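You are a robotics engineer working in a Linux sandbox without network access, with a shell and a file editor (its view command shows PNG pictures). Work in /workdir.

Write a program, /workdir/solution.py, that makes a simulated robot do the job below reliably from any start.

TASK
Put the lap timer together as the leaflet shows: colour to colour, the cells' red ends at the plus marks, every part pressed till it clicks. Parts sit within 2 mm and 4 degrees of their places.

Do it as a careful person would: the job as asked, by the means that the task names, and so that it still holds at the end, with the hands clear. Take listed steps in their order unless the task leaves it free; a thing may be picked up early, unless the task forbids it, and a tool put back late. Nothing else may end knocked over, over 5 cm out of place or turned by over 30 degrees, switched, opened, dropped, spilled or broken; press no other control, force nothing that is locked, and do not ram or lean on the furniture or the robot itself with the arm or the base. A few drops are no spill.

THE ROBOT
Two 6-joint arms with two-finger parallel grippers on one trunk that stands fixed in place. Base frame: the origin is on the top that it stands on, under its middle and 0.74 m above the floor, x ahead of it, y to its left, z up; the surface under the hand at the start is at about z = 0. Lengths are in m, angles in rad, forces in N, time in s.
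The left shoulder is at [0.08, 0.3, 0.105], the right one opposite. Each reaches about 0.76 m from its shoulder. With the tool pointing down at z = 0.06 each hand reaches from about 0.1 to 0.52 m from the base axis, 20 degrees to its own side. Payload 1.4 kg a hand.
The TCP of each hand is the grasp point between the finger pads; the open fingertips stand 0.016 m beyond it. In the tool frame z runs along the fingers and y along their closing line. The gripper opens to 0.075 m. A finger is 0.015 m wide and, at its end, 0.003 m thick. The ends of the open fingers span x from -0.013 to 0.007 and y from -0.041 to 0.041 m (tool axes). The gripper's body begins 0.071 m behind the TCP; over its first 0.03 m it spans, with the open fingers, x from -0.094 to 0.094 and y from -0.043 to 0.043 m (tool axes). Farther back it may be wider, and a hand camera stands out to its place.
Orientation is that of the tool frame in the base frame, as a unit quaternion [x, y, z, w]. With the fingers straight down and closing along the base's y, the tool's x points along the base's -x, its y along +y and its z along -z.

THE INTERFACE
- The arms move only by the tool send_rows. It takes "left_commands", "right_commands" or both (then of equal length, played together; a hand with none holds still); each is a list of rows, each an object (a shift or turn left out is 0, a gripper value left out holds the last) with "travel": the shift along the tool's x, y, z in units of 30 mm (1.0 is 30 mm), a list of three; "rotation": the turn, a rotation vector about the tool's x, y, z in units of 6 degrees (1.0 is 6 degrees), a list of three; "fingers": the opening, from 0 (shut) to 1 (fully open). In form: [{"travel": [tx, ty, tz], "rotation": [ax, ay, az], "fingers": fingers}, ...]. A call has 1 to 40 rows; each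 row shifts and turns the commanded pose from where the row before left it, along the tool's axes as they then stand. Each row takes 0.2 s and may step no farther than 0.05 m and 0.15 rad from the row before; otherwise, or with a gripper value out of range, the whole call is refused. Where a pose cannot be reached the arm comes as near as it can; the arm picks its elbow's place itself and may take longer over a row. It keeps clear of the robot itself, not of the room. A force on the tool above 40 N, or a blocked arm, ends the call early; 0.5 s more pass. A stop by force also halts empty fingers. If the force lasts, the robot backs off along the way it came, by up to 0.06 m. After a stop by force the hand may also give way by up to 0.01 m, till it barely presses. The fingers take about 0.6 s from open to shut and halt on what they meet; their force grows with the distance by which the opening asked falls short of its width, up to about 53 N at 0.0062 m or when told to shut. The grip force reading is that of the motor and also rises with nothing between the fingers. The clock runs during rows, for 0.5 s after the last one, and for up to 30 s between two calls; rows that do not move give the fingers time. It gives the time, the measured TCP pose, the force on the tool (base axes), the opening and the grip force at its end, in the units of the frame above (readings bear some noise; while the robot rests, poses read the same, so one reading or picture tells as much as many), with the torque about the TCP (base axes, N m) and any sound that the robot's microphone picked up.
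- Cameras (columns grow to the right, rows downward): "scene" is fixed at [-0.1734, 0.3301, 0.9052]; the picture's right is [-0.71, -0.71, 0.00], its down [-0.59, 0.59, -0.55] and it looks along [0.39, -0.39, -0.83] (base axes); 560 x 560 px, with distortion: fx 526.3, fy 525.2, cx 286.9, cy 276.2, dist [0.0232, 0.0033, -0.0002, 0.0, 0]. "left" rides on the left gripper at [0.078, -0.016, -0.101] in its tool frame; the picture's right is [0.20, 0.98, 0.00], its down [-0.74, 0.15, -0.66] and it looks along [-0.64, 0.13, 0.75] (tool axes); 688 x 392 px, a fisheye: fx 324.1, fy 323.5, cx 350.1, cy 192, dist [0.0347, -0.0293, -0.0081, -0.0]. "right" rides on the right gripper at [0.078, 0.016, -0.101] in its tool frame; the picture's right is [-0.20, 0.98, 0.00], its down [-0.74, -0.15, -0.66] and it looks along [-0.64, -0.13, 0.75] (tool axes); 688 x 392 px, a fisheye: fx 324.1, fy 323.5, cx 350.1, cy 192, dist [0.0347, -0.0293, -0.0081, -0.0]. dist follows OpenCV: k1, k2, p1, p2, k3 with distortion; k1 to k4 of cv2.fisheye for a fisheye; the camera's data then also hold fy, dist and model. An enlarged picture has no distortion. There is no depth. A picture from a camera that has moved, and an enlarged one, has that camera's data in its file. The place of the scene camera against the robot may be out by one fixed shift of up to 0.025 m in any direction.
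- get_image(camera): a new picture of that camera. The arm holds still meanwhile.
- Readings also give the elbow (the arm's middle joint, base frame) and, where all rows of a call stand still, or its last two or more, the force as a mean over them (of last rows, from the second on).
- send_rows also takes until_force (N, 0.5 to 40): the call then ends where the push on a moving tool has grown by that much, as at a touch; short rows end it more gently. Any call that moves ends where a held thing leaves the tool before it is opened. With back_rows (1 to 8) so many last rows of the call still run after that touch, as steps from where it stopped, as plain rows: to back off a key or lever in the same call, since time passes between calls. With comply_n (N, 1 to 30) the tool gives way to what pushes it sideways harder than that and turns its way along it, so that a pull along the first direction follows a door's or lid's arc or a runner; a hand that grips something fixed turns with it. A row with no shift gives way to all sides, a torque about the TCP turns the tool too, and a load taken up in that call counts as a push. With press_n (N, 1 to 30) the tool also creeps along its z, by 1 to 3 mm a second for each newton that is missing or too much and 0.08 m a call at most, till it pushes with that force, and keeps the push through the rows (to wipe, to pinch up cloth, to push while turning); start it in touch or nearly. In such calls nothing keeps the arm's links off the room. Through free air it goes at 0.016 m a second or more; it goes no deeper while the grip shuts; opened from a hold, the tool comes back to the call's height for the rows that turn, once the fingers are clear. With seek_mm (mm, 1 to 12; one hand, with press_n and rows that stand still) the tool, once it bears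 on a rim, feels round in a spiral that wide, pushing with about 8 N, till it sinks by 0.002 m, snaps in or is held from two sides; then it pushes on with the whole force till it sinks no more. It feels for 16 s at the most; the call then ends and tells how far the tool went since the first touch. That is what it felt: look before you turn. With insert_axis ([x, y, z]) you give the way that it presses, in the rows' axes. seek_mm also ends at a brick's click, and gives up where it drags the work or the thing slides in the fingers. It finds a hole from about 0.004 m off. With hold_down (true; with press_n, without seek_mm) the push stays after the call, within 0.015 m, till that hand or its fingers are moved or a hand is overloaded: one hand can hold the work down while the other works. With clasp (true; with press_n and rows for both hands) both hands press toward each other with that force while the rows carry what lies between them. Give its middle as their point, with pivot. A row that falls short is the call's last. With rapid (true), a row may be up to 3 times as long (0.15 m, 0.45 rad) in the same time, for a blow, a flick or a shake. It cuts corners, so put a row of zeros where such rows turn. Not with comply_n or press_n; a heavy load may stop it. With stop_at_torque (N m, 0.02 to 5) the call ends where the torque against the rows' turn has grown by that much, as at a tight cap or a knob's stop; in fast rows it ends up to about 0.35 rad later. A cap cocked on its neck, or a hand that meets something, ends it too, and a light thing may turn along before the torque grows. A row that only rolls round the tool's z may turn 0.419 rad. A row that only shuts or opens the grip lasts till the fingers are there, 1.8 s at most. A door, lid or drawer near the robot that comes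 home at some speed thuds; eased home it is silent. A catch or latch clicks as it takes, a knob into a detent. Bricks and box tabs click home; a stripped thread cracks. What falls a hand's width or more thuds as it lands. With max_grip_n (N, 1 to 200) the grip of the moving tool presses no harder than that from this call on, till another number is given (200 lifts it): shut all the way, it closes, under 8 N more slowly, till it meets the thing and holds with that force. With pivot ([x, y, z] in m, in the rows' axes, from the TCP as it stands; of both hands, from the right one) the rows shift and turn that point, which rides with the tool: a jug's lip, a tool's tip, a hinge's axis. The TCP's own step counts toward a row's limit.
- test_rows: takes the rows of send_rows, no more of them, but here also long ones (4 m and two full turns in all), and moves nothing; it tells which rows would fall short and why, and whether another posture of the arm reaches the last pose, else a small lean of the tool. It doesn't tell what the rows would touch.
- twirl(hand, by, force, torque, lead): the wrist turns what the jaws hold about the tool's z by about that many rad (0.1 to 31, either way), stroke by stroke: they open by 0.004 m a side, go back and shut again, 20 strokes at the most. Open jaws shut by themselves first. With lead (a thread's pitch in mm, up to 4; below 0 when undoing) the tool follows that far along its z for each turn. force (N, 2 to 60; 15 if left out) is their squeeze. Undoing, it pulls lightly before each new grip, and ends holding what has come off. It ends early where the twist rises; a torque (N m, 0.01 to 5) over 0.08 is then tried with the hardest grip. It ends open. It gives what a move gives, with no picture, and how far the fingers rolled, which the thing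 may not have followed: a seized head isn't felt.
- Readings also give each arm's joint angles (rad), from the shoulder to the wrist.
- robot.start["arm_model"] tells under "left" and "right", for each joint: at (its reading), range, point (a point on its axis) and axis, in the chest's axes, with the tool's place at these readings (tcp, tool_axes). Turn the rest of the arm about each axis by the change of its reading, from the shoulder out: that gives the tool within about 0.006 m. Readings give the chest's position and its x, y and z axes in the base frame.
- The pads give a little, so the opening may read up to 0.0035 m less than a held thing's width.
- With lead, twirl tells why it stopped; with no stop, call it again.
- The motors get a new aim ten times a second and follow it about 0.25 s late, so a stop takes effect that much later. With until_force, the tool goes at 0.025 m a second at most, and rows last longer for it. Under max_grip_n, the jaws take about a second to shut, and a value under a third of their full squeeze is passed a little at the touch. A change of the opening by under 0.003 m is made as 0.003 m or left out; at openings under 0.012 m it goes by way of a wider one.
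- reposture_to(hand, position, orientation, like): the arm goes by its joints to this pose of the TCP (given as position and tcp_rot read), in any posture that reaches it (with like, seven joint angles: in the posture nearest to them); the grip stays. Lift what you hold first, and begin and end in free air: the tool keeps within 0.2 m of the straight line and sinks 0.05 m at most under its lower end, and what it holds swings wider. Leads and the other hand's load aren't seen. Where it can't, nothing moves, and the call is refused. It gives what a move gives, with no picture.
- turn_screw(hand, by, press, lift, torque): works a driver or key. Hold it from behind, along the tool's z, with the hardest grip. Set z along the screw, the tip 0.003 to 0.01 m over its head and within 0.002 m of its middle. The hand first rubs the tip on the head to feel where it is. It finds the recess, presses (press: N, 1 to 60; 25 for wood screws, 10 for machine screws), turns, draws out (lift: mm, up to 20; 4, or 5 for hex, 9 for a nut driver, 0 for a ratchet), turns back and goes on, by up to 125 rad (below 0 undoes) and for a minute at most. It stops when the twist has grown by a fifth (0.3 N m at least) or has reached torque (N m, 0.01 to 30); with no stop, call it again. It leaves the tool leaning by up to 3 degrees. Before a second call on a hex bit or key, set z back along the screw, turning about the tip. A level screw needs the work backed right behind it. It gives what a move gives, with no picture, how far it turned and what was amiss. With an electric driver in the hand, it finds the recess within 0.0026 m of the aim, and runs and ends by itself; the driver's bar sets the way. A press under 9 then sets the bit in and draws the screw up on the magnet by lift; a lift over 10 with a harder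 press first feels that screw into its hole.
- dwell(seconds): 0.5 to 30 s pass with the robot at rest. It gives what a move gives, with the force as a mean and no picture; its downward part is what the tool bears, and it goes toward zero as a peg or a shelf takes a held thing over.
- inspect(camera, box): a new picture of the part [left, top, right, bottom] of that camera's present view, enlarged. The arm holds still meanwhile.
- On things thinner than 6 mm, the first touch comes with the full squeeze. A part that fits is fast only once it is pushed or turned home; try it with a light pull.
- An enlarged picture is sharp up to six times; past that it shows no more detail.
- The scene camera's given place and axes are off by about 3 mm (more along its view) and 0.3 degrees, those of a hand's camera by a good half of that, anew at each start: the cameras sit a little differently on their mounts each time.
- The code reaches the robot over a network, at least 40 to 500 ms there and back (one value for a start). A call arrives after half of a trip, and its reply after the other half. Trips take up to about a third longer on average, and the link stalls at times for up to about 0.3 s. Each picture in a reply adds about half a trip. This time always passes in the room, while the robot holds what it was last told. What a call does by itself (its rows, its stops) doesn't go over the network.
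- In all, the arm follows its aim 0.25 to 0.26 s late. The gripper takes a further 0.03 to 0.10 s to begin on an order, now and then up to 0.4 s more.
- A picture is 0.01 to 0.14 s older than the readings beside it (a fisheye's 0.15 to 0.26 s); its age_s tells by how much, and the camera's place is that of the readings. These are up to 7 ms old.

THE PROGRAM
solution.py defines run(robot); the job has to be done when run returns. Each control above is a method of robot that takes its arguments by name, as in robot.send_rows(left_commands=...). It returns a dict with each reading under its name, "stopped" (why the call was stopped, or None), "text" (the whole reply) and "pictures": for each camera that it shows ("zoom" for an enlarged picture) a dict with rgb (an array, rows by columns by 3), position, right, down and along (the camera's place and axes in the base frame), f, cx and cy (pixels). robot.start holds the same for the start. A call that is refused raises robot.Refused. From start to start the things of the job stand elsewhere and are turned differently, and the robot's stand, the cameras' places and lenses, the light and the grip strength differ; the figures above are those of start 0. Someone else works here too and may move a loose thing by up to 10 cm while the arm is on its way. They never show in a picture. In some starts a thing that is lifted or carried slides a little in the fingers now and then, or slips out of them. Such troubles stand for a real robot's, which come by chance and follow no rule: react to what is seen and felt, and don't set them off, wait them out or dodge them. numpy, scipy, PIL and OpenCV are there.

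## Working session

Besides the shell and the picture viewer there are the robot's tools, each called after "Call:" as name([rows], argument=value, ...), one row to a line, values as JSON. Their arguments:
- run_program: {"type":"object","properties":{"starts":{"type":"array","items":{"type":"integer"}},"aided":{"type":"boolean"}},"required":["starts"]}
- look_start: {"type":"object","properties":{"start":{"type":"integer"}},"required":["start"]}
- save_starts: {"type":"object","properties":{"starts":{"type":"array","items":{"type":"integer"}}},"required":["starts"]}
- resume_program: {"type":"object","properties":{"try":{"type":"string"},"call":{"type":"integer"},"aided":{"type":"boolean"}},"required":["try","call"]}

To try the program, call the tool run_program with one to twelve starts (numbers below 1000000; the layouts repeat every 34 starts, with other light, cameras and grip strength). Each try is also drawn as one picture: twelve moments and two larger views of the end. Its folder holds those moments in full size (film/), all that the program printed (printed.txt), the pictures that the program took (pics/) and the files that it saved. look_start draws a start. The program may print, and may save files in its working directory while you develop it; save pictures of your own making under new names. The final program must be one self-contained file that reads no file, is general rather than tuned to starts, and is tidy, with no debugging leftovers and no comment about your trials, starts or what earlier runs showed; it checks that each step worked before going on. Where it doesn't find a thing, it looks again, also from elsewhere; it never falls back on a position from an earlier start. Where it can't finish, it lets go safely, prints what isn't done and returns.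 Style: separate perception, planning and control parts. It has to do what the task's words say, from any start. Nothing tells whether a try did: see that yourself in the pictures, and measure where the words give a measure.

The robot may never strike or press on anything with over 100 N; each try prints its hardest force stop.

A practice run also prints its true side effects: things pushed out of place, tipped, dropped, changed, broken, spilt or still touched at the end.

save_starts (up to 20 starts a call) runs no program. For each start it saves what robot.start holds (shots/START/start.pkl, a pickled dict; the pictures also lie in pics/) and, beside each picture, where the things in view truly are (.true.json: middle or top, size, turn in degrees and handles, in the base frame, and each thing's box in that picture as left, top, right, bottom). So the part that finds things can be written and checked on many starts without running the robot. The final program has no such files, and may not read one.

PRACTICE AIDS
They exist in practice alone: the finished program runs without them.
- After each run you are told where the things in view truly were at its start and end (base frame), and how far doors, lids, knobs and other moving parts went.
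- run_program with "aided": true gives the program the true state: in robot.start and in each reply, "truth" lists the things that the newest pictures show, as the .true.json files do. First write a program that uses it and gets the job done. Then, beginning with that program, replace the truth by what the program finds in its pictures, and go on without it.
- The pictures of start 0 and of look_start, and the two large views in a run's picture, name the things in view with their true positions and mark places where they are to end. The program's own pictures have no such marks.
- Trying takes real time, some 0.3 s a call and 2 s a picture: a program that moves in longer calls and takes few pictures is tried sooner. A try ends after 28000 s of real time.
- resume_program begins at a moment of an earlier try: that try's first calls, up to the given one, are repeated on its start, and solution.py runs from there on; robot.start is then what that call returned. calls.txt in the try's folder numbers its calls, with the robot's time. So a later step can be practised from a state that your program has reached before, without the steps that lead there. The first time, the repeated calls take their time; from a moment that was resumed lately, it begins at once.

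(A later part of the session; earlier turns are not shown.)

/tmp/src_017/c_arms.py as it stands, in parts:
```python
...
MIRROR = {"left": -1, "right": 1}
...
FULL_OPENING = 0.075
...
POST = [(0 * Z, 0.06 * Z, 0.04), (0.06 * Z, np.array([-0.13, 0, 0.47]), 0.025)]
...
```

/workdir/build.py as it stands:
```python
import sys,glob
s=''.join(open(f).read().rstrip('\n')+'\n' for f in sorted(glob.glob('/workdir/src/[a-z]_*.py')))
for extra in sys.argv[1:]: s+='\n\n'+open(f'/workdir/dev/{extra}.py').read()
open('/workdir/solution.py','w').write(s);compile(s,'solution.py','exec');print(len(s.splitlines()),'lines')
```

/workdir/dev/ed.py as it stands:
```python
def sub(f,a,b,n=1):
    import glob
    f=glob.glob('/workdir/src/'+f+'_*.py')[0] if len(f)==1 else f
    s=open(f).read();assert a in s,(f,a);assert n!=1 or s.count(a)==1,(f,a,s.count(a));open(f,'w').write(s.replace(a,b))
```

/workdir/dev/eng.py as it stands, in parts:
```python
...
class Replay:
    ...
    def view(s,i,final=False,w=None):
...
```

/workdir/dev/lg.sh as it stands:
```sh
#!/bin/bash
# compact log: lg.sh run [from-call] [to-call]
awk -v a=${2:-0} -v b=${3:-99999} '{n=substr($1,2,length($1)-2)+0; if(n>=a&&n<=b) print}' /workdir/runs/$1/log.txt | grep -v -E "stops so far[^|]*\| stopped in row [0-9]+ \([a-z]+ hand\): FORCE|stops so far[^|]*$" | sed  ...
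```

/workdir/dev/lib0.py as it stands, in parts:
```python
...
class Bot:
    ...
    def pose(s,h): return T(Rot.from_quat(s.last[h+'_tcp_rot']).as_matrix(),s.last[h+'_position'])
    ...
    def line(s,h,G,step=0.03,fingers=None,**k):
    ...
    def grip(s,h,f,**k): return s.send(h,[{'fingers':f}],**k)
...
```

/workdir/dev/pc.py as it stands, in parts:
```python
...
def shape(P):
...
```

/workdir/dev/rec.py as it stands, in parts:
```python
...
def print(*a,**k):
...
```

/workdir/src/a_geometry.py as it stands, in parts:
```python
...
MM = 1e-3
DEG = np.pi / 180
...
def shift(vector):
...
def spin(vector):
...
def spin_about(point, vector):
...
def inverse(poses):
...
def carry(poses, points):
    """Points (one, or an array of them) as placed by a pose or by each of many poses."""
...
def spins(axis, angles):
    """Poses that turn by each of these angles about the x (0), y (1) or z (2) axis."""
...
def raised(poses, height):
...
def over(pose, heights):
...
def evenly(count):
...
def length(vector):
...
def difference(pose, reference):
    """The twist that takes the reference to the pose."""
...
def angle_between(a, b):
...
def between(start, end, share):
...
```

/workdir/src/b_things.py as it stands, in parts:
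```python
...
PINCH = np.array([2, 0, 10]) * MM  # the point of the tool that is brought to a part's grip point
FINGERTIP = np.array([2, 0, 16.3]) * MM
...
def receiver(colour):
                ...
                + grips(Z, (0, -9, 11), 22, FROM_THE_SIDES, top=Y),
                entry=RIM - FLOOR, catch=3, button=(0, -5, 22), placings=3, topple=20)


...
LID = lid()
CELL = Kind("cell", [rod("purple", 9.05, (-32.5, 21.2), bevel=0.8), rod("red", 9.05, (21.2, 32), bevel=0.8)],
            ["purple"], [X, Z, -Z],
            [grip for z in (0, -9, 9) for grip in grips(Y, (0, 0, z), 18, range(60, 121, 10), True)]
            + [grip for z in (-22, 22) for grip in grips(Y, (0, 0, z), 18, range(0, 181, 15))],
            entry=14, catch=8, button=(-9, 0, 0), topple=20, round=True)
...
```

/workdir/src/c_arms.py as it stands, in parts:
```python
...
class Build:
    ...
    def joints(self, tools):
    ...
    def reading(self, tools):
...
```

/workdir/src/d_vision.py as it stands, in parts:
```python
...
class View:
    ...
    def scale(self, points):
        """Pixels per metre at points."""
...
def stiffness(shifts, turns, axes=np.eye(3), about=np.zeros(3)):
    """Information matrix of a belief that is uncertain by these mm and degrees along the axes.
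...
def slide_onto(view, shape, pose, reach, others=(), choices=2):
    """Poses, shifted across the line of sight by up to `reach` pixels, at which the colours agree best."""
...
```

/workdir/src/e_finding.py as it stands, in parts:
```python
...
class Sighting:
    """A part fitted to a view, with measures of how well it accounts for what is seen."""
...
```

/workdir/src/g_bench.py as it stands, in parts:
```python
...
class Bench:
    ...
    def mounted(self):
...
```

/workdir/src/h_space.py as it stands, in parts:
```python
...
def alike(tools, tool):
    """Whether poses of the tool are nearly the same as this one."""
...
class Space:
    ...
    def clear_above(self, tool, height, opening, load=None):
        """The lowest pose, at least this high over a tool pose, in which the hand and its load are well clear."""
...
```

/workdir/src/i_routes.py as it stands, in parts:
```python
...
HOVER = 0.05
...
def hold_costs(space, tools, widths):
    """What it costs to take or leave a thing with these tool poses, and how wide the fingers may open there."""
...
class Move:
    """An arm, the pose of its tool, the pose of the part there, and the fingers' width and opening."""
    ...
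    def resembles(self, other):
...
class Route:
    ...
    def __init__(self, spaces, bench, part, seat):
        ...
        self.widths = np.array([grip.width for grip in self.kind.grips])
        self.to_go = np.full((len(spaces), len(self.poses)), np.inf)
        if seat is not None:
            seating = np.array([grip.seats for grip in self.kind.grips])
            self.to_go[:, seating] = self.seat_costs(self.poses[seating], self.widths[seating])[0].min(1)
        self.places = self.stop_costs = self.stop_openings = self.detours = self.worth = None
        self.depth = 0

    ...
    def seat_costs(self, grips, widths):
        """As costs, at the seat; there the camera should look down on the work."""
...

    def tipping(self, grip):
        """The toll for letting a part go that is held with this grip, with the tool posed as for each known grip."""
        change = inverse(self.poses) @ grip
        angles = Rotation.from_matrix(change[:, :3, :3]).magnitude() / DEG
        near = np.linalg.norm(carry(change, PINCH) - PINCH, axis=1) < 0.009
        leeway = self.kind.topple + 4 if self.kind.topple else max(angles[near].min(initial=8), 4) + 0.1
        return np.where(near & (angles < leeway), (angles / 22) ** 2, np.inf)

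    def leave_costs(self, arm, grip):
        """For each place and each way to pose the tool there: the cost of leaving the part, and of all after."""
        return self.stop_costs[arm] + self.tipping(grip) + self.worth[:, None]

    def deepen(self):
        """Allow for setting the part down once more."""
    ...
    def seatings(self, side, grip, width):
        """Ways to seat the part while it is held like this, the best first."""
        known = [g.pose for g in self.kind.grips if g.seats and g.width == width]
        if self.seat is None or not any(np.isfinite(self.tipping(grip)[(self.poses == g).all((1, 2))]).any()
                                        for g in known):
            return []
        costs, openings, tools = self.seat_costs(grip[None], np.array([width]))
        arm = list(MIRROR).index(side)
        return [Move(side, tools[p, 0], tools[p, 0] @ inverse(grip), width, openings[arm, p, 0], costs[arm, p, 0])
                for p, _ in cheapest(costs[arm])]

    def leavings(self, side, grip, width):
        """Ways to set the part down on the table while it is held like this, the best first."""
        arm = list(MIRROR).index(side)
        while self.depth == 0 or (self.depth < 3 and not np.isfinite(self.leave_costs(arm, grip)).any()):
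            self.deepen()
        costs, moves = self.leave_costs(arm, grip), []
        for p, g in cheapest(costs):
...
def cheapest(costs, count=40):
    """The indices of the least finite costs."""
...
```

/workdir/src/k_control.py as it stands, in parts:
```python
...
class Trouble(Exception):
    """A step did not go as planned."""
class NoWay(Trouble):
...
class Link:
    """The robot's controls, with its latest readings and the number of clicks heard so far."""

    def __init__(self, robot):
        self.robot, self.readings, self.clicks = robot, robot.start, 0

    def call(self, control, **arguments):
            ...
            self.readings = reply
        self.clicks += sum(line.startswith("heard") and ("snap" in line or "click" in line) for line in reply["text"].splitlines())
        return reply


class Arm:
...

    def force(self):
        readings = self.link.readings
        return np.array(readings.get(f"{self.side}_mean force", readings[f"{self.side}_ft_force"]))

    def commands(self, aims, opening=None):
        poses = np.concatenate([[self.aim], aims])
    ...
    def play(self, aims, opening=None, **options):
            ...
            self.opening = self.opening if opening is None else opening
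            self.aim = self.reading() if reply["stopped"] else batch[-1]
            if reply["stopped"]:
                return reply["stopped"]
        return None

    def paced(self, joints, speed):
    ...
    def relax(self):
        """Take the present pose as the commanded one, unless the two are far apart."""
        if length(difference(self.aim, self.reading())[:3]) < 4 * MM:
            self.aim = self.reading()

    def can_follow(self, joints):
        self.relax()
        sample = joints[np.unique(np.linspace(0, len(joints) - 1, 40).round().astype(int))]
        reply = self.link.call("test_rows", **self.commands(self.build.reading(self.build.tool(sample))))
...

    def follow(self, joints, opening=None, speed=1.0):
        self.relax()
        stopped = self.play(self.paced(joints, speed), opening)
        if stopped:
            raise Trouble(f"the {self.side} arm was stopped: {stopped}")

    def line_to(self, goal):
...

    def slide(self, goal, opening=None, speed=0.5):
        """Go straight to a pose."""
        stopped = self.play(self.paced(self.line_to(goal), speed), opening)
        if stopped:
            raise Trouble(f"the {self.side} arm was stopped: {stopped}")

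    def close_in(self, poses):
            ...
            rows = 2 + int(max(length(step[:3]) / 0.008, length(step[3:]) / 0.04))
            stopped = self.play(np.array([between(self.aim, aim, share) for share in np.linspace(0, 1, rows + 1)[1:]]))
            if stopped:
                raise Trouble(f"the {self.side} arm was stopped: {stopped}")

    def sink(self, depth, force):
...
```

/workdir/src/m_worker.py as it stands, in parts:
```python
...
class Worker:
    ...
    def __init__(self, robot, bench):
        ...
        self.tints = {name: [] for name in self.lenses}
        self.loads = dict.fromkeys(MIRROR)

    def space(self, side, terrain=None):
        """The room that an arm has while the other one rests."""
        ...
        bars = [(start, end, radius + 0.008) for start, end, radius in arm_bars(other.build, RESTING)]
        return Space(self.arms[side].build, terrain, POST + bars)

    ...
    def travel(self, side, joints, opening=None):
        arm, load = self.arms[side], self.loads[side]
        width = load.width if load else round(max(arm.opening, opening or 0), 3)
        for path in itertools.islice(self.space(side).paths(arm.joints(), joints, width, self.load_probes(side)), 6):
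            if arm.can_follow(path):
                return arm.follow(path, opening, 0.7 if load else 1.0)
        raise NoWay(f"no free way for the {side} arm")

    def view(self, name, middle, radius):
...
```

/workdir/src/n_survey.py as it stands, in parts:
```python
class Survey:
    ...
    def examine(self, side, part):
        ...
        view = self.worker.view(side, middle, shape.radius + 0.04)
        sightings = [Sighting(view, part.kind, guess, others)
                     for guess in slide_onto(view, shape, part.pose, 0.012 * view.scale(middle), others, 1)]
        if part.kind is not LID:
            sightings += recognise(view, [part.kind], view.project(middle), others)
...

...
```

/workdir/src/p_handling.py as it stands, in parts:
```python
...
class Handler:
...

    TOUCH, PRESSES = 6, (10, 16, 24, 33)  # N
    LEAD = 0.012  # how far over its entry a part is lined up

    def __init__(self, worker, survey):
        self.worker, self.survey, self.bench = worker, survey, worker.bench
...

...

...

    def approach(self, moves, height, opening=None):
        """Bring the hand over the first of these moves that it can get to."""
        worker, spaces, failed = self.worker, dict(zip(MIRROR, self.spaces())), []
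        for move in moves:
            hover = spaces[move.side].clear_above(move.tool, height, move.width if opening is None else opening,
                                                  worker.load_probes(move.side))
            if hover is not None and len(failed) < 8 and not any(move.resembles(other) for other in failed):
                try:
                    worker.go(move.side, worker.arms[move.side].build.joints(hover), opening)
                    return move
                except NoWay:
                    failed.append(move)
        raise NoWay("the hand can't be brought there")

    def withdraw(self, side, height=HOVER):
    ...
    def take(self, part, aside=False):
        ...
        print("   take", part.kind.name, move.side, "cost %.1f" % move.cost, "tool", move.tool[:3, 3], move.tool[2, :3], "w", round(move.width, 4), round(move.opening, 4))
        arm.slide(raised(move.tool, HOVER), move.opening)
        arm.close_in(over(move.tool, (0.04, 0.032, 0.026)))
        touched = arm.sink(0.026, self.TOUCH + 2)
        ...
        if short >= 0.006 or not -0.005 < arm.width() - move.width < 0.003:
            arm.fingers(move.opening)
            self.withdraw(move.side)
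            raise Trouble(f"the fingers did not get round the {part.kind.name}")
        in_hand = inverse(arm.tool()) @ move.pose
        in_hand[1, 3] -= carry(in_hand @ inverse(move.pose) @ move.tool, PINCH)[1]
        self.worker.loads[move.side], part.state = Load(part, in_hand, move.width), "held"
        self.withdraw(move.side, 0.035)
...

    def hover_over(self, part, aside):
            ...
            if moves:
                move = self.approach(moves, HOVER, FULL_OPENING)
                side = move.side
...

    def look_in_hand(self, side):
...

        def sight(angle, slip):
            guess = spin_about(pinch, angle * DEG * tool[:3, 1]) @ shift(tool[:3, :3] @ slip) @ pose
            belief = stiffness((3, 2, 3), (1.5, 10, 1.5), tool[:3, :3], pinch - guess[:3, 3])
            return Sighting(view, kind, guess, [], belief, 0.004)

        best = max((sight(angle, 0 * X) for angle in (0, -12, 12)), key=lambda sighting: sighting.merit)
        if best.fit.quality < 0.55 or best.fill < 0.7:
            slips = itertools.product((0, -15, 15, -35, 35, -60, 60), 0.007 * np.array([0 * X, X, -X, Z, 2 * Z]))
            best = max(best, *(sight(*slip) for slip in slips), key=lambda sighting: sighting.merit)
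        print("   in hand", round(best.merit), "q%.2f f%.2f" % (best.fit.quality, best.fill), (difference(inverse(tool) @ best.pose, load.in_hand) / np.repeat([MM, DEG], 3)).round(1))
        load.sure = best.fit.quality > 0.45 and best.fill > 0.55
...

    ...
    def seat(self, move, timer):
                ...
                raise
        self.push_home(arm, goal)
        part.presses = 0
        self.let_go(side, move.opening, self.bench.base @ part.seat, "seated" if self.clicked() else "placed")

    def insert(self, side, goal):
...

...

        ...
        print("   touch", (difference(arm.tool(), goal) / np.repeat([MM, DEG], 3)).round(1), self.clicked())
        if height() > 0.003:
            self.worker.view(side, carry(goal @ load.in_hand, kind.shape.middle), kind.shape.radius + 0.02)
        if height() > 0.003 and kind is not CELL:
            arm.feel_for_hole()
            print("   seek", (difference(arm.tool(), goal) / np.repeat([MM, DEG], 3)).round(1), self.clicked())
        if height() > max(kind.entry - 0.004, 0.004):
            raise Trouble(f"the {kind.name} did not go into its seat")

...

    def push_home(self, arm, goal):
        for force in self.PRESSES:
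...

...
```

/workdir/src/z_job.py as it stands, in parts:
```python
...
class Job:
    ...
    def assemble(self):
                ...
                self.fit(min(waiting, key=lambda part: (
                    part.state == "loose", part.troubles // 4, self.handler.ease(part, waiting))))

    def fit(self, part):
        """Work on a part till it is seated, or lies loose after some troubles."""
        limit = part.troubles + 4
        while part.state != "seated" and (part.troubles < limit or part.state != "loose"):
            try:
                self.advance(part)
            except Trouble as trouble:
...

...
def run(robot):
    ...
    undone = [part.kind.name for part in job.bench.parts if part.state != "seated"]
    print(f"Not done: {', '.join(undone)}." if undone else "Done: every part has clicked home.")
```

```bash
cd /workdir; ls runs | tail -30; grep -h -i "out of reach\|pop" runs/020*/log.txt | cut -c1-330 | head -12; for r in runs/020*; do echo $r; grep -n "==.*aerial" $r/log.txt | head -20; done
```

```text
012_start11
012_start14
012_start7
013_start0
013_start11
013_start14
013_start7
014_start11
014_start14
014_start5
014_start7
015_start1
015_start7
016_start1
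016_start11
016_start7
016_start9
017_start1
017_start11
017_start7
017_start9
018_start7
019_start7
020_start0
020_start32
020_start7
020_start8
021_start0
021_start1
021_start2
[280]    send_rows: right hand out of reach, approached as far as the arm can: row 3 (row 3: the arm would meet the robot's body; short by 0.004 m and 0.0 rad)
[281]    send_rows: right hand out of reach, approached as far as the arm can: row 1 (row 1: the arm would meet the robot's body; short by 0.005 m and 0.0 rad)
[282]    send_rows: right hand out of reach, approached as far as the arm can: row 1 (row 1: the arm would meet the robot's body; short by 0.003 m and 0.0 rad)
[411]    send_rows: right hand out of reach, approached as far as the arm can: row 2 (row 2: the arm would meet the robot's body; short by 0.004 m and 0.0 rad)
[422]    send_rows: right hand out of reach, approached as far as the arm can: row 4 (row 4: the arm would meet the robot's body; short by 0.003 m and 0.035 rad) | stops so far: 2, the hardest at 46 N
[428]    send_rows: right hand out of reach, approached as far as the arm can: row 3 (row 3: the arm would meet the robot's body; short by 0.004 m and 0.0 rad) | stops so far: 2, the hardest at 46 N
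[433]    send_rows: right hand out of reach, approached as far as the arm can: row 18 (row 18: the arm would meet the robot's body; short by 0.015 m and 0.07 rad) | stops so far: 2, the hardest at 46 N
[781]    send_rows: heard: pop | stops so far: 2 | stopped in row 4 (right hand): FORCE
runs/020_start0
runs/020_start32
405:[738] == yellow aerial loose t 1734 cpu 364
419:[751] == yellow aerial held t 1756 cpu 366
425:[756] == yellow aerial loose t 1771 cpu 367
439:[769] == yellow aerial held t 1794 cpu 368
465:[786] == yellow aerial placed t 1826 cpu 370
470:[790] == yellow aerial loose t 1828 cpu 373
484:[803] == yellow aerial held t 1858 cpu 376
490:[808] == yellow aerial loose t 1872 cpu 378
503:[819] == yellow aerial held t 1894 cpu 380
507:[822] == yellow aerial loose t 1900 cpu 381
510:[825] == yellow aerial loose t 1907 cpu 384
523:[836] == yellow aerial held t 1930 cpu 386
544:[851] == yellow aerial held t 1971 cpu 388
553:[857] == yellow aerial held t 1978 cpu 389
572:[871] == green aerial loose t 2014 cpu 391
runs/020_start7
runs/020_start8
```

```bash
cd /workdir; W=200 dev/lg.sh 020_start32 738 875
```

```text
[738] == yellow aerial loose t 1734 cpu 364
[743] examine yellow aerial [1035, 1033, 1033, -285, -216, -264] q0.87 f0.98 [0.5 -0.3 0.4 -0.2 0.4 0.2]
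[743] take yellow aerial left cost 3.8 tool [0.447 0.27 0.018] [-0.212 0. -0.977] w 0.014 0.028
[749] sank False [0.5 -0.8 -0.8 0. -0.1 0.1] width 0.0126
[751] in hand 320 q0.55 f0.86 [0.5 0.2 -0.5 0.1 -0.5 0.4]
[751] == yellow aerial held t 1756 cpu 366
[753] set down left cost 3.5 tool [0.44 0.179 0.016] [-0.213 0. -0.977] up [0.999 0. 0.04]
[756] == yellow aerial loose t 1771 cpu 367
[761] examine yellow aerial [450, 429, 130, 22, -150, -187] q0.63 f0.88 [-1.6 -0.4 2.1 -0.8 0. -0.]
[761] take yellow aerial right cost 1.1 tool [0.439 0.135 0.019] [-0.668 0. -0.744] w 0.018 0.032
[767] sank False [1.2 0.9 0.2 -0.1 -0.2 0.1] width 0.0163
[769] in hand 290 q0.74 f0.91 [6.1 -0.6 5.8 0.2 8. 0.2]
[769] == yellow aerial held t 1794 cpu 368
[771] seat yellow aerial right cost 0.6 tool [0.332 0.153 0.107] [0.602 0.006 -0.798] w 0.018 0.032
[772] in hand 295 q0.73 f0.95 [-0.6 0.3 -1. 0.1 -0.5 0.1]
[773] timer 0.87 417 [-0.1 0.5 1.4 -0. -0.1 0.2] [0.21 0.1 0.47 0.23 0.42 0.05]
[773] off by [-1.9 -2.8 -2.1 0.4 0.7 -0.]
[775] timer 0.86 385 [-0.5 0.9 1.1 -0.1 -0. 0.2] [0.24 0.1 0.49 0.23 0.48 0.06]
[775] off by [0.8 0.4 2.4 0.2 -0.2 0.]
[779] above [-0.3 0.5 16.7 0.2 0.1 0.1]
[780] touch [-0.7 0.3 -1.4 0.2 -0.4 0.] False
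[781] press 10 [-1. 0. -2. 0.1 -1.4 0.1] False
[782] press 16 [5.9 -1.3 -4.4 0.5 -7.3 -1.] False
[783] press 24 [14.8 -2.2 -14.6 1.3 -14.2 -2.9] False
[784] send_rows: stopped in row 10 (right hand): the force on the tool passed its limit at 43 N (the readings are from after the stop)
[784] press 33 [16.5 -0.2 -10.1 -0.7 -19.2 -1.2] False
[786] == yellow aerial placed t 1826 cpu 370
[789] examine yellow aerial [180, -370, 213, -541, -697, -403, -527, -609, -610] q1.00 f0.80 None
[790] found [('yellow aerial', [337.0, 193.0, 52.0])] lost []
[790] Trouble: the yellow aerial is not on its seat
[790] == yellow aerial loose t 1828 cpu 373
[795] examine yellow aerial [1027, 1006, 1033, -344, -421, -666, -640, -158, -659] q0.83 f0.89 [-2.4 -2.3 -1.3 11.2 1. 1.1]
[795] take yellow aerial left cost 3.8 tool [0.361 0.194 0.063] [0.116 0. -0.993] w 0.018 0.032
[801] sank False [-0.3 0.2 1.2 0.3 -0.1 0.4] width 0.0163
[803] in hand 1001 q0.84 f0.91 [0.7 -0.7 -0.6 0.2 1.1 -0.7]
[803] == yellow aerial held t 1858 cpu 376
[805] set down left cost 3.8 tool [0.236 0.324 0.02] [0.134 0. -0.991] up [0.999 0. 0.04]
[808] == yellow aerial loose t 1872 cpu 378
[811] examine yellow aerial [651, 661, 61, 197, -677, -222] q0.75 f0.92 [-1.4 0.5 -1.5 0.2 0.2 -0.4]
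[811] take yellow aerial left cost 1.4 tool [0.233 0.327 0.019] [-0.608 0. -0.794] w 0.018 0.032
[817] sank False [-0.1 0.5 -0.9 0.1 -0.2 -0.1] width 0.016
[819] in hand 250 q0.61 f0.79 [-0. 0.2 0.9 -0.3 0.3 -0.3]
[819] == yellow aerial held t 1894 cpu 380
[821] send_rows: stopped in row 10 (left hand): the held thing left the tool
[821] Trouble: the left arm was stopped: stopped in row 10 (left hand): the held thing left the tool
[822] == yellow aerial loose t 1900 cpu 381
[825] found [('yellow aerial', [310.0, 266.0, 8.0])] lost []
[825] == yellow aerial loose t 1907 cpu 384
[828] examine yellow aerial [564, 568, 173, -57, 103, -136] q0.72 f0.92 [1.1 0.6 -1.7 0.1 0.1 -0.2]
[828] take yellow aerial left cost 1.5 tool [0.288 0.289 0.018] [-0.68 -0. -0.733] w 0.018 0.032
[834] sank False [0.6 0.7 1. -0.3 0.1 0.1] width 0.0163
[836] in hand 231 q0.61 f0.90 [6.8 -0.5 6.7 -0.1 8.4 -0.1]
[836] == yellow aerial held t 1930 cpu 386
[838] seat yellow aerial left cost 0.4 tool [0.341 0.164 0.109] [0.597 0. -0.802] w 0.018 0.032
[839] in hand 214 q0.56 f0.78 [-6.9 1.4 -4.3 -0. -7.9 -0.]
[840] timer 0.93 345 [0.5 -0. -0.2 0.1 -0.5 0.3] [0.32 0.17 0.49 0.35 0.61 0.08]
[840] off by [-1.9 8.5 -0.5 8.2 0.7 0.1]
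[842] timer 0.95 359 [0.8 1. -0.2 0.1 -0.4 0.5] [0.29 0.2 0.44 0.34 0.54 0.08]
[842] off by [0.3 -0.5 -1.6 0.3 -0.1 0.]
[846] above [0.7 -0.6 16.1 0.1 -0.2 -0.2]
[847] touch [1. -2.1 14.6 -1. -0.5 -0.] False
[849] seek [1.9 -2.3 10.3 -5.9 -1. -0.5] False
[849] Trouble: the yellow aerial did not go into its seat
[851] == yellow aerial held t 1971 cpu 388
[853] seat yellow aerial left cost 0.6 tool [0.342 0.164 0.109] [0.701 -0. -0.713] w 0.018 0.032
[854] in hand 314 q0.60 f0.85 [-4.9 0.3 -6.2 -0. -7.7 -0.]
[855] timer 0.95 390 [-0.1 -0.2 0.3 0.2 -0.4 0.1] [0.28 0.17 0.41 0.29 0.54 0.08]
[855] off by [-2.4 20.8 -17.7 13.4 1.1 0.2]
[855] Trouble: the left arm does not follow
[857] == yellow aerial held t 1978 cpu 389
[859] seat yellow aerial left cost 0.8 tool [0.342 0.165 0.107] [0.791 -0.001 -0.612] w 0.018 0.032
[860] in hand 266 q0.58 f0.79 [-0.2 0.1 0. -0. 0. -0.1]
[861] timer 0.91 308 [0.4 1.3 0.1 0.2 -0.4 0.5] [0.29 0.26 0.46 0.37 0.53 0.08]
[861] off by [-0.3 -1.4 -0.2 -0.1 0.6 0.]
[865] above [0.2 0.4 16.5 -0. -0. 0.]
[866] touch [0.2 -1. 4.3 -1.3 0.3 0.3] False
[868] seek [0.3 5.2 -0.7 -7.5 0.2 0.4] False
[869] press 10 [0.6 3.4 0.8 -11.6 0.5 1.2] True
[871] == green aerial loose t 2014 cpu 391
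[871] RESULT ['red aerial', 'green aerial', 'blue aerial', 'knob'] troubles 12 cpu 391
```

```bash
cd /workdir; grep -n "heard" runs/020*/log.txt | grep -v "heard: snap |" | cut -c1-200 | head -20; awk '{n=substr($1,2,length($1)-2)+0; if(n>=776&&n<=786) print}' runs/020_start32/log.txt | cut -c1-220; grep -h -o "heard: [a-z, ]*" runs/*/log.txt runs/*/printed.txt | sort | uniq -c; cat runs/020_start32/printed.txt | head -30
```

```text
runs/020_start32/log.txt:455:[781]    send_rows: heard: pop | stops so far: 2 | stopped in row 4 (right hand): FORCE
[776]    send_rows: stops so far: 2
[777]    send_rows: stops so far: 2
[778]    send_rows: stops so far: 2
[779]    send_rows: stops so far: 2
[779]    above [-0.3  0.5 16.7  0.2  0.1  0.1]
[780]    send_rows: stops so far: 2 | stopped in row 6 (right hand): FORCE
[780]    touch [-0.7  0.3 -1.4  0.2 -0.4  0. ] False
[781]    send_rows: heard: pop | stops so far: 2 | stopped in row 4 (right hand): FORCE
[781]    press 10 [-1.   0.  -2.   0.1 -1.4  0.1] False
[782]    send_rows: stops so far: 2 | stopped in row 10 (right hand): FORCE
[782]    press 16 [ 5.9 -1.3 -4.4  0.5 -7.3 -1. ] False
[783]    send_rows: stops so far: 2
[783]    press 24 [ 14.8  -2.2 -14.6   1.3 -14.2  -2.9] False
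[784]    send_rows: stops so far: 3, the hardest at 43 N | stopped in row 10 (right hand): the force on the tool passed its limit at 43 N (the readings are from after the stop); the commanded pose is now the measured one
[784]    press 33 [ 16.5  -0.2 -10.1  -0.7 -19.2  -1.2] False
[785]    send_rows: stops so far: 3, the hardest at 43 N
[786]    send_rows: stops so far: 3, the hardest at 43 N
[786] == yellow aerial placed t 1826 cpu 370
      1 heard: pop 
     43 heard: snap 
      1 heard: thud 
RESULT ['red aerial', 'green aerial', 'blue aerial', 'knob'] troubles 12 cpu 391
```

```bash
cd /workdir; cat > /tmp/e1.py <<'EOF'
exec(open('/workdir/dev/ed.py').read())
# 1 barred
sub('m', """        self.loads = dict.fromkeys(MIRROR)
""", """        self.loads = dict.fromkeys(MIRROR)
        self.barred = {side: [] for side in MIRROR}  # tool poses that have proved out of reach
""")
sub('m', "terrain, POST + bars)", "terrain, POST + bars, self.barred[side])")
# 4 travel
sub('m', """        arm, load = self.arms[side], self.loads[side]
        width = load.width if load else round(max(arm.opening, opening or 0), 3)
        for path in itertools.islice(self.space(side).paths(arm.joints(), joints, width, self.load_probes(side)), 6):
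            if arm.can_follow(path):
                return arm.follow(path, opening, 0.7 if load else 1.0)
        raise NoWay(f"no free way for the {side} arm")
""", """        \"\"\"The fingers are narrowed to the opening before the arm sets off, or widened once it is there.\"\"\"
        arm, load = self.arms[side], self.loads[side]
        if opening is not None and opening < arm.opening:
            arm.fingers(opening)
        width = load.width if load else round(arm.opening, 3)
        paths = self.space(side).paths(arm.joints(), joints, width, self.load_probes(side))
        path = next(filter(arm.can_follow, itertools.islice(paths, 6)), None)
        if path is None:
            raise NoWay(f"no free way for the {side} arm")
        arm.follow(path, 0.7 if load else 1.0)
        if opening is not None and opening > arm.opening:
            arm.fingers(opening)
""")
# 3 control
sub('k', '''with its latest readings and the number of clicks heard so far."""''', '''with its latest readings and how often a catch was heard to take or to come undone."""''')
sub('k', "self.robot, self.readings, self.clicks = robot, robot.start, 0", "self.robot, self.readings, self.clicks, self.pops = robot, robot.start, 0, 0")
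sub('k', """        self.clicks += sum(line.startswith("heard") and ("snap" in line or "click" in line) for line in reply["text"].splitlines())
""", """        heard = " ".join(line for line in reply["text"].splitlines() if line.startswith("heard"))
        self.clicks += heard.count("snap") + heard.count("click")
        self.pops += heard.count("pop")
""")
sub('k', """            self.aim = self.reading() if reply["stopped"] else batch[-1]
            if reply["stopped"]:
                return reply["stopped"]
        return None
""", """            if reply["stopped"] or "out of reach" in reply["text"]:
                self.aim = self.reading()
                return reply["stopped"] or "a pose was out of reach"
            self.aim = batch[-1]
        return None

    def perform(self, aims):
        stopped = self.play(aims)
        if stopped:
            raise Trouble(f"the {self.side} arm was stopped: {stopped}")
""")
sub('k', """        \"\"\"Take the present pose as the commanded one, unless the two are far apart.\"\"\"
        if length(difference(self.aim, self.reading())[:3]) < 4 * MM:
            self.aim = self.reading()

    def can_follow(self, joints):
        self.relax()
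""", """        \"\"\"Reckon further rows from where the arm has come to rest.\"\"\"
        if length(difference(self.aim, self.reading())[:3]) > 4 * MM:
            self.play([self.aim] * 2)
        self.aim = self.reading()

    def can_follow(self, joints):
        if not np.isfinite(joints).all():
            return False
        self.relax()
""")
sub('k', """    def follow(self, joints, opening=None, speed=1.0):
        self.relax()
        stopped = self.play(self.paced(joints, speed), opening)
        if stopped:
            raise Trouble(f"the {self.side} arm was stopped: {stopped}")
""", """    def follow(self, joints, speed):
        if not np.isfinite(joints).all():
            raise Trouble("a pose is out of reach")
        self.perform(self.paced(joints, speed))
""")
sub('k', """    def slide(self, goal, opening=None, speed=0.5):
        \"\"\"Go straight to a pose.\"\"\"
        stopped = self.play(self.paced(self.line_to(goal), speed), opening)
        if stopped:
            raise Trouble(f"the {self.side} arm was stopped: {stopped}")
""", """    def slide(self, goal, speed=0.5):
        \"\"\"Go straight to a pose.\"\"\"
        self.follow(self.line_to(goal), speed)
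""")
sub('k', """            stopped = self.play(np.array([between(self.aim, aim, share) for share in np.linspace(0, 1, rows + 1)[1:]]))
            if stopped:
                raise Trouble(f"the {self.side} arm was stopped: {stopped}")
""", """            self.perform(np.array([between(self.aim, aim, share) for share in np.linspace(0, 1, rows + 1)[1:]]))
""")
sub('k', """    def force(self):
        readings = self.link.readings
        return np.array(readings.get(f"{self.side}_mean force", readings[f"{self.side}_ft_force"]))

""", "")
# 2 routes
sub('i', """    def tipping(self, grip):
        \"\"\"The toll for letting a part go that is held with this grip, with the tool posed as for each known grip.\"\"\"
        change = inverse(self.poses) @ grip
        angles = Rotation.from_matrix(change[:, :3, :3]).magnitude() / DEG
        near = np.linalg.norm(carry(change, PINCH) - PINCH, axis=1) < 0.009
        leeway = self.kind.topple + 4 if self.kind.topple else max(angles[near].min(initial=8), 4) + 0.1
        return np.where(near & (angles < leeway), (angles / 22) ** 2, np.inf)

    def leave_costs(self, arm, grip):
        \"\"\"For each place and each way to pose the tool there: the cost of leaving the part, and of all after.\"\"\"
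        return self.stop_costs[arm] + self.tipping(grip) + self.worth[:, None]
""", """    def departures(self, grip):
        \"\"\"By how many degrees a grip differs from each known one; infinite where that holds the part elsewhere.\"\"\"
        change = inverse(self.poses) @ grip
        near = np.linalg.norm(carry(change, PINCH) - PINCH, axis=1) < 0.009
        return np.where(near, Rotation.from_matrix(change[:, :3, :3]).magnitude() / DEG, np.inf)

    def tipping(self, grip):
        \"\"\"The toll for letting a part go that is held with this grip, with the tool posed as for each known grip.\"\"\"
        angles = self.departures(grip)
        return np.where(angles < self.kind.topple + 0.1, (angles / 22) ** 2, np.inf)
""")
sub('i', """        known = [g.pose for g in self.kind.grips if g.seats and g.width == width]
        if self.seat is None or not any(np.isfinite(self.tipping(grip)[(self.poses == g).all((1, 2))]).any()
                                        for g in known):
            return []
""", """        if self.seat is None or self.departures(grip)[self.seating].min() > max(self.kind.topple, 6):
            return []
""")
sub('i', """        self.to_go = np.full((len(spaces), len(self.poses)), np.inf)
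        if seat is not None:
            seating = np.array([grip.seats for grip in self.kind.grips])
            self.to_go[:, seating] = self.seat_costs(self.poses[seating], self.widths[seating])[0].min(1)
""", """        self.seating = np.array([grip.seats for grip in self.kind.grips])
        self.to_go = np.full((len(spaces), len(self.poses)), np.inf)
        if seat is not None:
            self.to_go[:, self.seating] = self.seat_costs(self.poses[self.seating], self.widths[self.seating])[0].min(1)
""")
sub('i', """        arm = list(MIRROR).index(side)
        while self.depth == 0 or (self.depth < 3 and not np.isfinite(self.leave_costs(arm, grip)).any()):
            self.deepen()
        costs, moves = self.leave_costs(arm, grip), []
        for p, g in cheapest(costs):
            tool = self.places[p] @ self.poses[g]
            tool = raised(tool, -carry(tool @ inverse(grip), self.kind.shape.points)[:, 2].min())
            moves.append(Move(side, tool, self.places[p], width, self.stop_openings[arm, p, g], costs[p, g]))
        return moves
""", """        if self.depth == 0:
            self.deepen()
        arm, grips = list(MIRROR).index(side), np.concatenate([self.poses, [grip]])
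        own_costs, own_openings = hold_costs(self.spaces[arm], self.places @ grip, np.full(len(self.places), width))
        costs = np.column_stack([self.stop_costs[arm] + self.tipping(grip), own_costs])
        openings = np.column_stack([self.stop_openings[arm], own_openings])
        while self.depth < 3 and not np.isfinite(costs + self.worth[:, None]).any():
            self.deepen()
        costs, moves = costs + np.minimum(self.worth, 50)[:, None], []
        for p, g in cheapest(costs):
            tool = self.places[p] @ grips[g]
            tool = raised(tool, -carry(tool @ inverse(grip), self.kind.shape.points)[:, 2].min())
            moves.append(Move(side, tool, self.places[p], width, openings[p, g], costs[p, g]))
        return moves
""")
sub('b', "topple=20", "topple=24", 4)
# examine: unslid pose too
sub('n', """        sightings = [Sighting(view, part.kind, guess, others)
                     for guess in slide_onto(view, shape, part.pose, 0.012 * view.scale(middle), others, 1)]
""", """        guesses = [part.pose] + slide_onto(view, shape, part.pose, 0.012 * view.scale(middle), others, 1)
        sightings = [Sighting(view, part.kind, guess, others) for guess in guesses]
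""")
# handling
sub('p', "    TOUCH, PRESSES = 6, (10, 16, 24, 33)  # N\n", "    TOUCH, GRIP_PRESSES, TIP_PRESSES = 6, (10, 16, 22), (10, 18, 28)  # N\n")
sub('p', """    def approach(self, moves, height, opening=None):
        \"\"\"Bring the hand over the first of these moves that it can get to.\"\"\"
        worker, spaces, failed = self.worker, dict(zip(MIRROR, self.spaces())), []
        for move in moves:
            hover = spaces[move.side].clear_above(move.tool, height, move.width if opening is None else opening,
                                                  worker.load_probes(move.side))
            if hover is not None and len(failed) < 8 and not any(move.resembles(other) for other in failed):
                try:
                    worker.go(move.side, worker.arms[move.side].build.joints(hover), opening)
                    return move
                except NoWay:
                    failed.append(move)
        raise NoWay("the hand can't be brought there")
""", """    def approach(self, moves, height, taking=False):
        \"\"\"Bring the hand over the first of these moves that it can get to, and bar those that it can't.

        For taking, the fingers are opened wide if there is room, so that the camera sees past them.\"\"\"
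        barred = self.worker.barred
        open_moves = (move for move in moves if not any(alike(move.tool, tool) for tool in barred[move.side]))
        for move in itertools.islice(open_moves, 10):
            if any(self.hover(move, height, opening) for opening in ((FULL_OPENING, move.opening) if taking else [move.width])):
                if taking or self.can_descend(move):
                    return move
            barred[move.side].append(move.tool)
        raise NoWay("the hand can't be brought there")

    def hover(self, move, height, opening):
        worker, side = self.worker, move.side
        tool = worker.space(side).clear_above(move.tool, height, opening, worker.load_probes(side))
        with contextlib.suppress(NoWay):
            if tool is not None:
                worker.go(side, worker.arms[side].build.joints(tool), None if worker.loads[side] else opening)
                return True
        return False

    def can_descend(self, move):
        arm = self.worker.arms[move.side]
        return arm.can_follow(arm.line_to(move.tool))
""")
sub('p', """        arm.slide(raised(move.tool, HOVER), move.opening)
""", """        arm.fingers(move.opening)
        if not self.can_descend(move):
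            self.worker.barred[move.side].append(move.tool)
            raise NoWay(f"the hand can't go down to the {part.kind.name}")
        arm.slide(raised(move.tool, HOVER))
""")
sub('p', "move = self.approach(moves, HOVER, FULL_OPENING)", "move = self.approach(moves, HOVER, taking=True)")
sub('p', """        def sight(angle, slip):
            guess = spin_about(pinch, angle * DEG * tool[:3, 1]) @ shift(tool[:3, :3] @ slip) @ pose
            belief = stiffness((3, 2, 3), (1.5, 10, 1.5), tool[:3, :3], pinch - guess[:3, 3])
            return Sighting(view, kind, guess, [], belief, 0.004)

        best = max((sight(angle, 0 * X) for angle in (0, -12, 12)), key=lambda sighting: sighting.merit)
""", """        def sight(angle, slip, play=3, swing=10):
            guess = spin_about(pinch, angle * DEG * tool[:3, 1]) @ shift(tool[:3, :3] @ slip) @ pose
            belief = stiffness((play, min(play, 2), play), (1.5, swing, 1.5), tool[:3, :3], pinch - guess[:3, 3])
            return Sighting(view, kind, guess, [], belief, 0.004)

        steady = sight(0, 0 * X, 1.2, 2)
        steady.merit += self.STEADINESS
        best = max(steady, *(sight(angle, 0 * X) for angle in (0, -12, 12)), key=lambda sighting: sighting.merit)
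""")
sub('p', """    LEAD = 0.012  # how far over its entry a part is lined up
""", """    LEAD = 0.012  # how far over its entry a part is lined up
    STEADINESS = 40  # by how much a sighting must be better for it to be believed that a part has slipped
""")
sub('p', """round(best.merit), "q%.2f""", """round(best.merit), round(steady.merit), "q%.2f""")
sub('p', "        self.push_home(arm, goal)\n        part.presses = 0\n", "        self.push_home(arm, goal, self.GRIP_PRESSES)\n        part.presses = 0\n")
sub('p', """        if height() > 0.003:
            self.worker.view(side, carry(goal @ load.in_hand, kind.shape.middle), kind.shape.radius + 0.02)
        if height() > 0.003 and kind is not CELL:
""", """        if height() > kind.catch:
            self.worker.view(side, carry(goal @ load.in_hand, kind.shape.middle), kind.shape.radius + 0.02)
        if height() > kind.catch and kind is not CELL:
""")
sub('p', "        if height() > max(kind.entry - 0.004, 0.004):\n", "        if height() > kind.catch + 1.5 * MM:\n")
i=open('/workdir/src/p_handling.py').read().index("    def push_home(self, arm, goal):")
s=open('/workdir/src/p_handling.py').read()[:i]+'''    def push_home(self, arm, goal, forces):
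        """Push ever harder till there is a click, unless the tool gets so low that it can't be bearing on the part."""
        for force in forces:
            if not self.clicked() and arm.tool()[2, 3] > goal[2, 3] - 0.004:
                arm.sink(0.03, force)
                print("   press", force, (difference(arm.tool(), goal) / np.repeat([MM, DEG], 3)).round(1), self.clicked())

    def press(self, part):
        """Press a part that has not clicked; from the second time on, only if it is seen to sit right."""
        part.presses += 1
        if part.presses > 1:
            self.check_seat(part)
        self.prod(part)
        if not self.clicked():
            raise Trouble(f"the {part.kind.name} does not click")
        part.state = "seated"

    def check_seat(self, part):
        seat = self.bench.base @ part.seat
        side = self.worker.face(carry(seat, part.kind.button), 0.1 + part.kind.shape.radius * 1.5)
        if not self.survey.examine(side, part):
            raise Trouble(f"the {part.kind.name} is not on its seat")
        error = difference(part.pose, seat)
        skew = angle_between(part.pose[:3, 2], seat[:3, 2]) if part.kind.round else length(error[3:])
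        if length(error[:2]) > 0.005 or skew > (4 if part.kind is LID else 9) * DEG or part.presses > 3:
            part.state = "loose"
            raise Trouble(f"the {part.kind.name} sits askew")
        part.pose = seat

    def prod(self, part):
        """Push a part with the shut fingertips, if they find it at about the height of its seat."""
        point, above = carry(self.bench.base @ part.seat, part.kind.button), 2 * MM
        tools = shift(point + above * Z) @ spin(np.pi * X) @ spins(2, evenly(24)) @ shift(-FINGERTIP)
        costs = np.array([hold_costs(space, tools, np.zeros(len(tools)))[0] for space in self.spaces()])
        move = self.approach([Move(list(MIRROR)[a], tools[t], part.pose, 0, 0, costs[a, t]) for a, t in cheapest(costs)], 0.03)
        arm = self.worker.arms[move.side]
        goal = raised(self.sight_timer(move.side, point, 0.08) @ inverse(self.bench.base) @ move.tool, -above)
        arm.close_in(over(goal, (0.028, 0.023, 0.02)))
        arm.sink(0.026, self.TOUCH)
        print("   prod touch", (difference(arm.tool(), goal) / np.repeat([MM, DEG], 3)).round(1), self.clicked())
        if arm.tool()[2, 3] - goal[2, 3] < part.kind.catch + 3 * MM:
            self.push_home(arm, goal, self.TIP_PRESSES)
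        self.withdraw(move.side)

    def undone(self):
        """Whether a catch that was heard to come undone has not been heard to take again."""
        link = self.worker.link
        return link.pops > 0 and link.clicks - link.pops < len(self.bench.mounted())

    def secure(self):
        """As long as a catch is undone, press the parts that can be got at once more, the latest first."""
        for part in reversed(self.bench.mounted()):
            if self.undone():
                self.clicks = self.worker.link.clicks
                with contextlib.suppress(Trouble):
                    self.prod(part)
            if part.kind is LID:
                break
'''
open('/workdir/src/p_handling.py','w').write(s)
sub('z', """self.handler.ease(part, waiting))))
""", """self.handler.ease(part, waiting))))
            self.handler.secure()
""")
sub('z', """        limit = part.troubles + 4
""", """        limit = part.troubles + 4
        for tools in self.worker.barred.values():
            tools.clear()
""")
sub('z', """    print(f"Not done""", """    if job.handler.undone():
        undone.append("a catch that came undone")
    print(f"Not done""")
EOF
python /tmp/e1.py && python build.py x_common xj; grep -n "\.force()\|arm.slide(\|\.follow(" src/*.py; sed -n 1,60p dev/eng.py; cat dev/lay.py
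```

```text
2549 lines
src/k_control.py:120:        self.follow(self.line_to(goal), speed)
src/m_worker.py:69:        arm.follow(path, 0.7 if load else 1.0)
src/p_handling.py:67:        arm.slide(raised(arm.tool(), height), speed=0.3)
src/p_handling.py:108:        arm.slide(raised(move.tool, HOVER))
import sys,glob,os,pickle,json,time
sys.path.insert(0,'/workdir')
for _f in sorted(glob.glob('/workdir/src/[a-y]_*.py')): exec(compile(open(_f).read(),_f,'exec'))
from mont import mont
np.set_printoptions(suppress=True,linewidth=160,precision=3)
def cam_of(p):
    R=np.array([p['right'],p['down'],p['along']]).T
    u,_,v=np.linalg.svd(R);return pose_of(u@v,p['position'])
def tcp_of(last,h): return pose_of(Rotation.from_quat(last[h+'_tcp_rot']).as_matrix(),last[h+'_position'])
def loadrun(d):
    d='/workdir/runs/'+d
    L=pickle.load(open(d+'/log.pkl','rb'));F=sorted(f for f in glob.glob(d+'/pics/*.png') if not os.path.basename(f).startswith('000'))
    assert len(L)==len(F),(len(L),len(F))
    for l,f in zip(L,F): l['p']['rgb']=cv2.imread(f)[:,:,::-1].copy();l['file']=f
    return L
def gains_of(d,c): return white_balance(cv2.imread(f'/workdir/runs/{d}/pics/000_{c}.png')[:,:,::-1])
def canvas(view,s=1):
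    im=np.clip(view.rgb*255,0,255).astype(np.uint8)[:,:,::-1].copy()
    return cv2.resize(im,None,fx=s,fy=s,interpolation=cv2.INTER_CUBIC) if s!=1 else im
def draw(im,view,shape,pose,s=1,col=None,others=(),count=400):
    o=Outline(view,shape,pose,others,count)
    if len(o.points)==0: return im
    px,_=o.place(pose);f,n,w=o.match(pose,3)
    for p,ww,cr in zip(px,w,o.crease):
        cv2.circle(im,tuple((((p+.5)*s-.5)*16).astype(int).tolist()),int(16*1.0),col or ((255,255,0) if ww>.3 else (255,0,255)),-1,cv2.LINE_AA,4)
    return im
class Replay:
    """Recorded views of a run."""
    def __init__(s,d):
        s.d=d=d if d.startswith('/') else '/workdir/runs/'+d;s.start=pickle.load(open(d+'/start.pkl','rb'));s.recs=[]
        with open(d+'/views.pkl','rb') as f:
            while True:
                try: s.recs.append(pickle.load(f))
                except EOFError: break
        s.files=sorted(glob.glob(d+'/pics/*_zoom.png'),key=lambda f:int(os.path.basename(f).split('_')[0]))
        s.tints={c:[] for c in('scene','left','right')};s.layout=int(d.split('start')[-1])%34
    def worker(s,i,values=None):
        r=s.recs[i];b=Bench();w=Worker(s,b);w.link.readings=r['readings'];vv=(r['values'] if values is None else values).copy();w.rig.adopt(np.r_[vv[:34],vv[-3:]])
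        b.base=r['base'];b.table=r['table'];b.fixtures={globals()[n]:p for n,p in r['fixtures'].items()}
        for q,(p,st) in zip(b.parts,r['parts']): q.pose,q.state=p,st
        w.loads={k:l and Load(b.parts[l[0]],*l[1:]) for k,l in r['loads'].items()}
        for a in w.arms.values(): a.aim=a.reading()
        return w
    def view(s,i,final=False,w=None):
        r=s.recs[i];w=w or s.worker(i,s.recs[-1]['values'] if final else None);p=dict(r['p']);p['rgb']=cv2.imread(s.files[i])[:,:,::-1].copy()
        v=View(p,w.rig.camera(r['name'],camera_pose(p)),s.tints[r['name']],w.own_parts(r['name']));v.n=r['n'];v.name=r['name'];return v
    def find(s,n): return int(np.argmin([abs(r["n"]-n) for r in s.recs]))
def label(im,t,y=16,sc=.55):
    cv2.putText(im,t,(3,y),0,sc,(0,0,0),4,cv2.LINE_AA);cv2.putText(im,t,(3,y),0,sc,(255,255,255),1,cv2.LINE_AA);return im
def small(im,n): return cv2.resize(im,(n,n),interpolation=cv2.INTER_AREA)
# a Bench from the truth of a layout
from tru import truth
import os;os.chdir('/workdir')
def true_bench(s):
    b=Bench();T=truth(s)
    for t in T:
        c=np.array(t['centre']);n=t['name']
        if n=='timer base': b.base=flat_pose(*c[:2],t['yaw']*DEG)
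        if n=='peg block': b.fixtures[PEG_BLOCK]=flat_pose(*c[:2],t['yaw']*DEG)
        if n=='cell rest': b.fixtures[CELL_REST]=flat_pose(*c[:2],t['yaw']*DEG)
    if b.base is None: return None
    x,y=b.base[:2,3];b.table=np.array([[x-.38,y-.61],[x+.43,y+.61]])
    b.fixtures[LEAFLET]=flat_pose(x+.31,y+.045,-np.pi/2)
    for t in T:
        if 'rest' in t['name']: continue
        for p in b.parts:
            if p.pose is None and all(w in t['name'] for w in p.kind.name.split()):
                k=p.kind;yaw=t['yaw']*DEG
                rest=k.rests[0] if (k.round or k is LID) else k.rests[1]
                a=0
                if k is CELL: a=yaw-heading(rest[:3,2])
                elif k.round and k is not KNOB: a=yaw+(np.pi if 'blue' in k.name and t['foot_top_z'][1]<.0195 else 98*DEG)-heading(rest[:3,2])
                elif k is LID: a=yaw
                elif k is not KNOB: a=yaw+(0 if k is PROCESSOR else 9*DEG)-heading(rest[:3,2])
                p.pose=flat_pose(*t['centre'][:2],a)@rest
                p.pose[2,3]+=max(0,t['foot_top_z'][0]);break
    return b
YAW_AERIAL=YAW_BOX=0
class FakeRobot:
    def __init__(s,n): s.start=pickle.load(open(f'/workdir/shots/{n}/start.pkl','rb'))
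```

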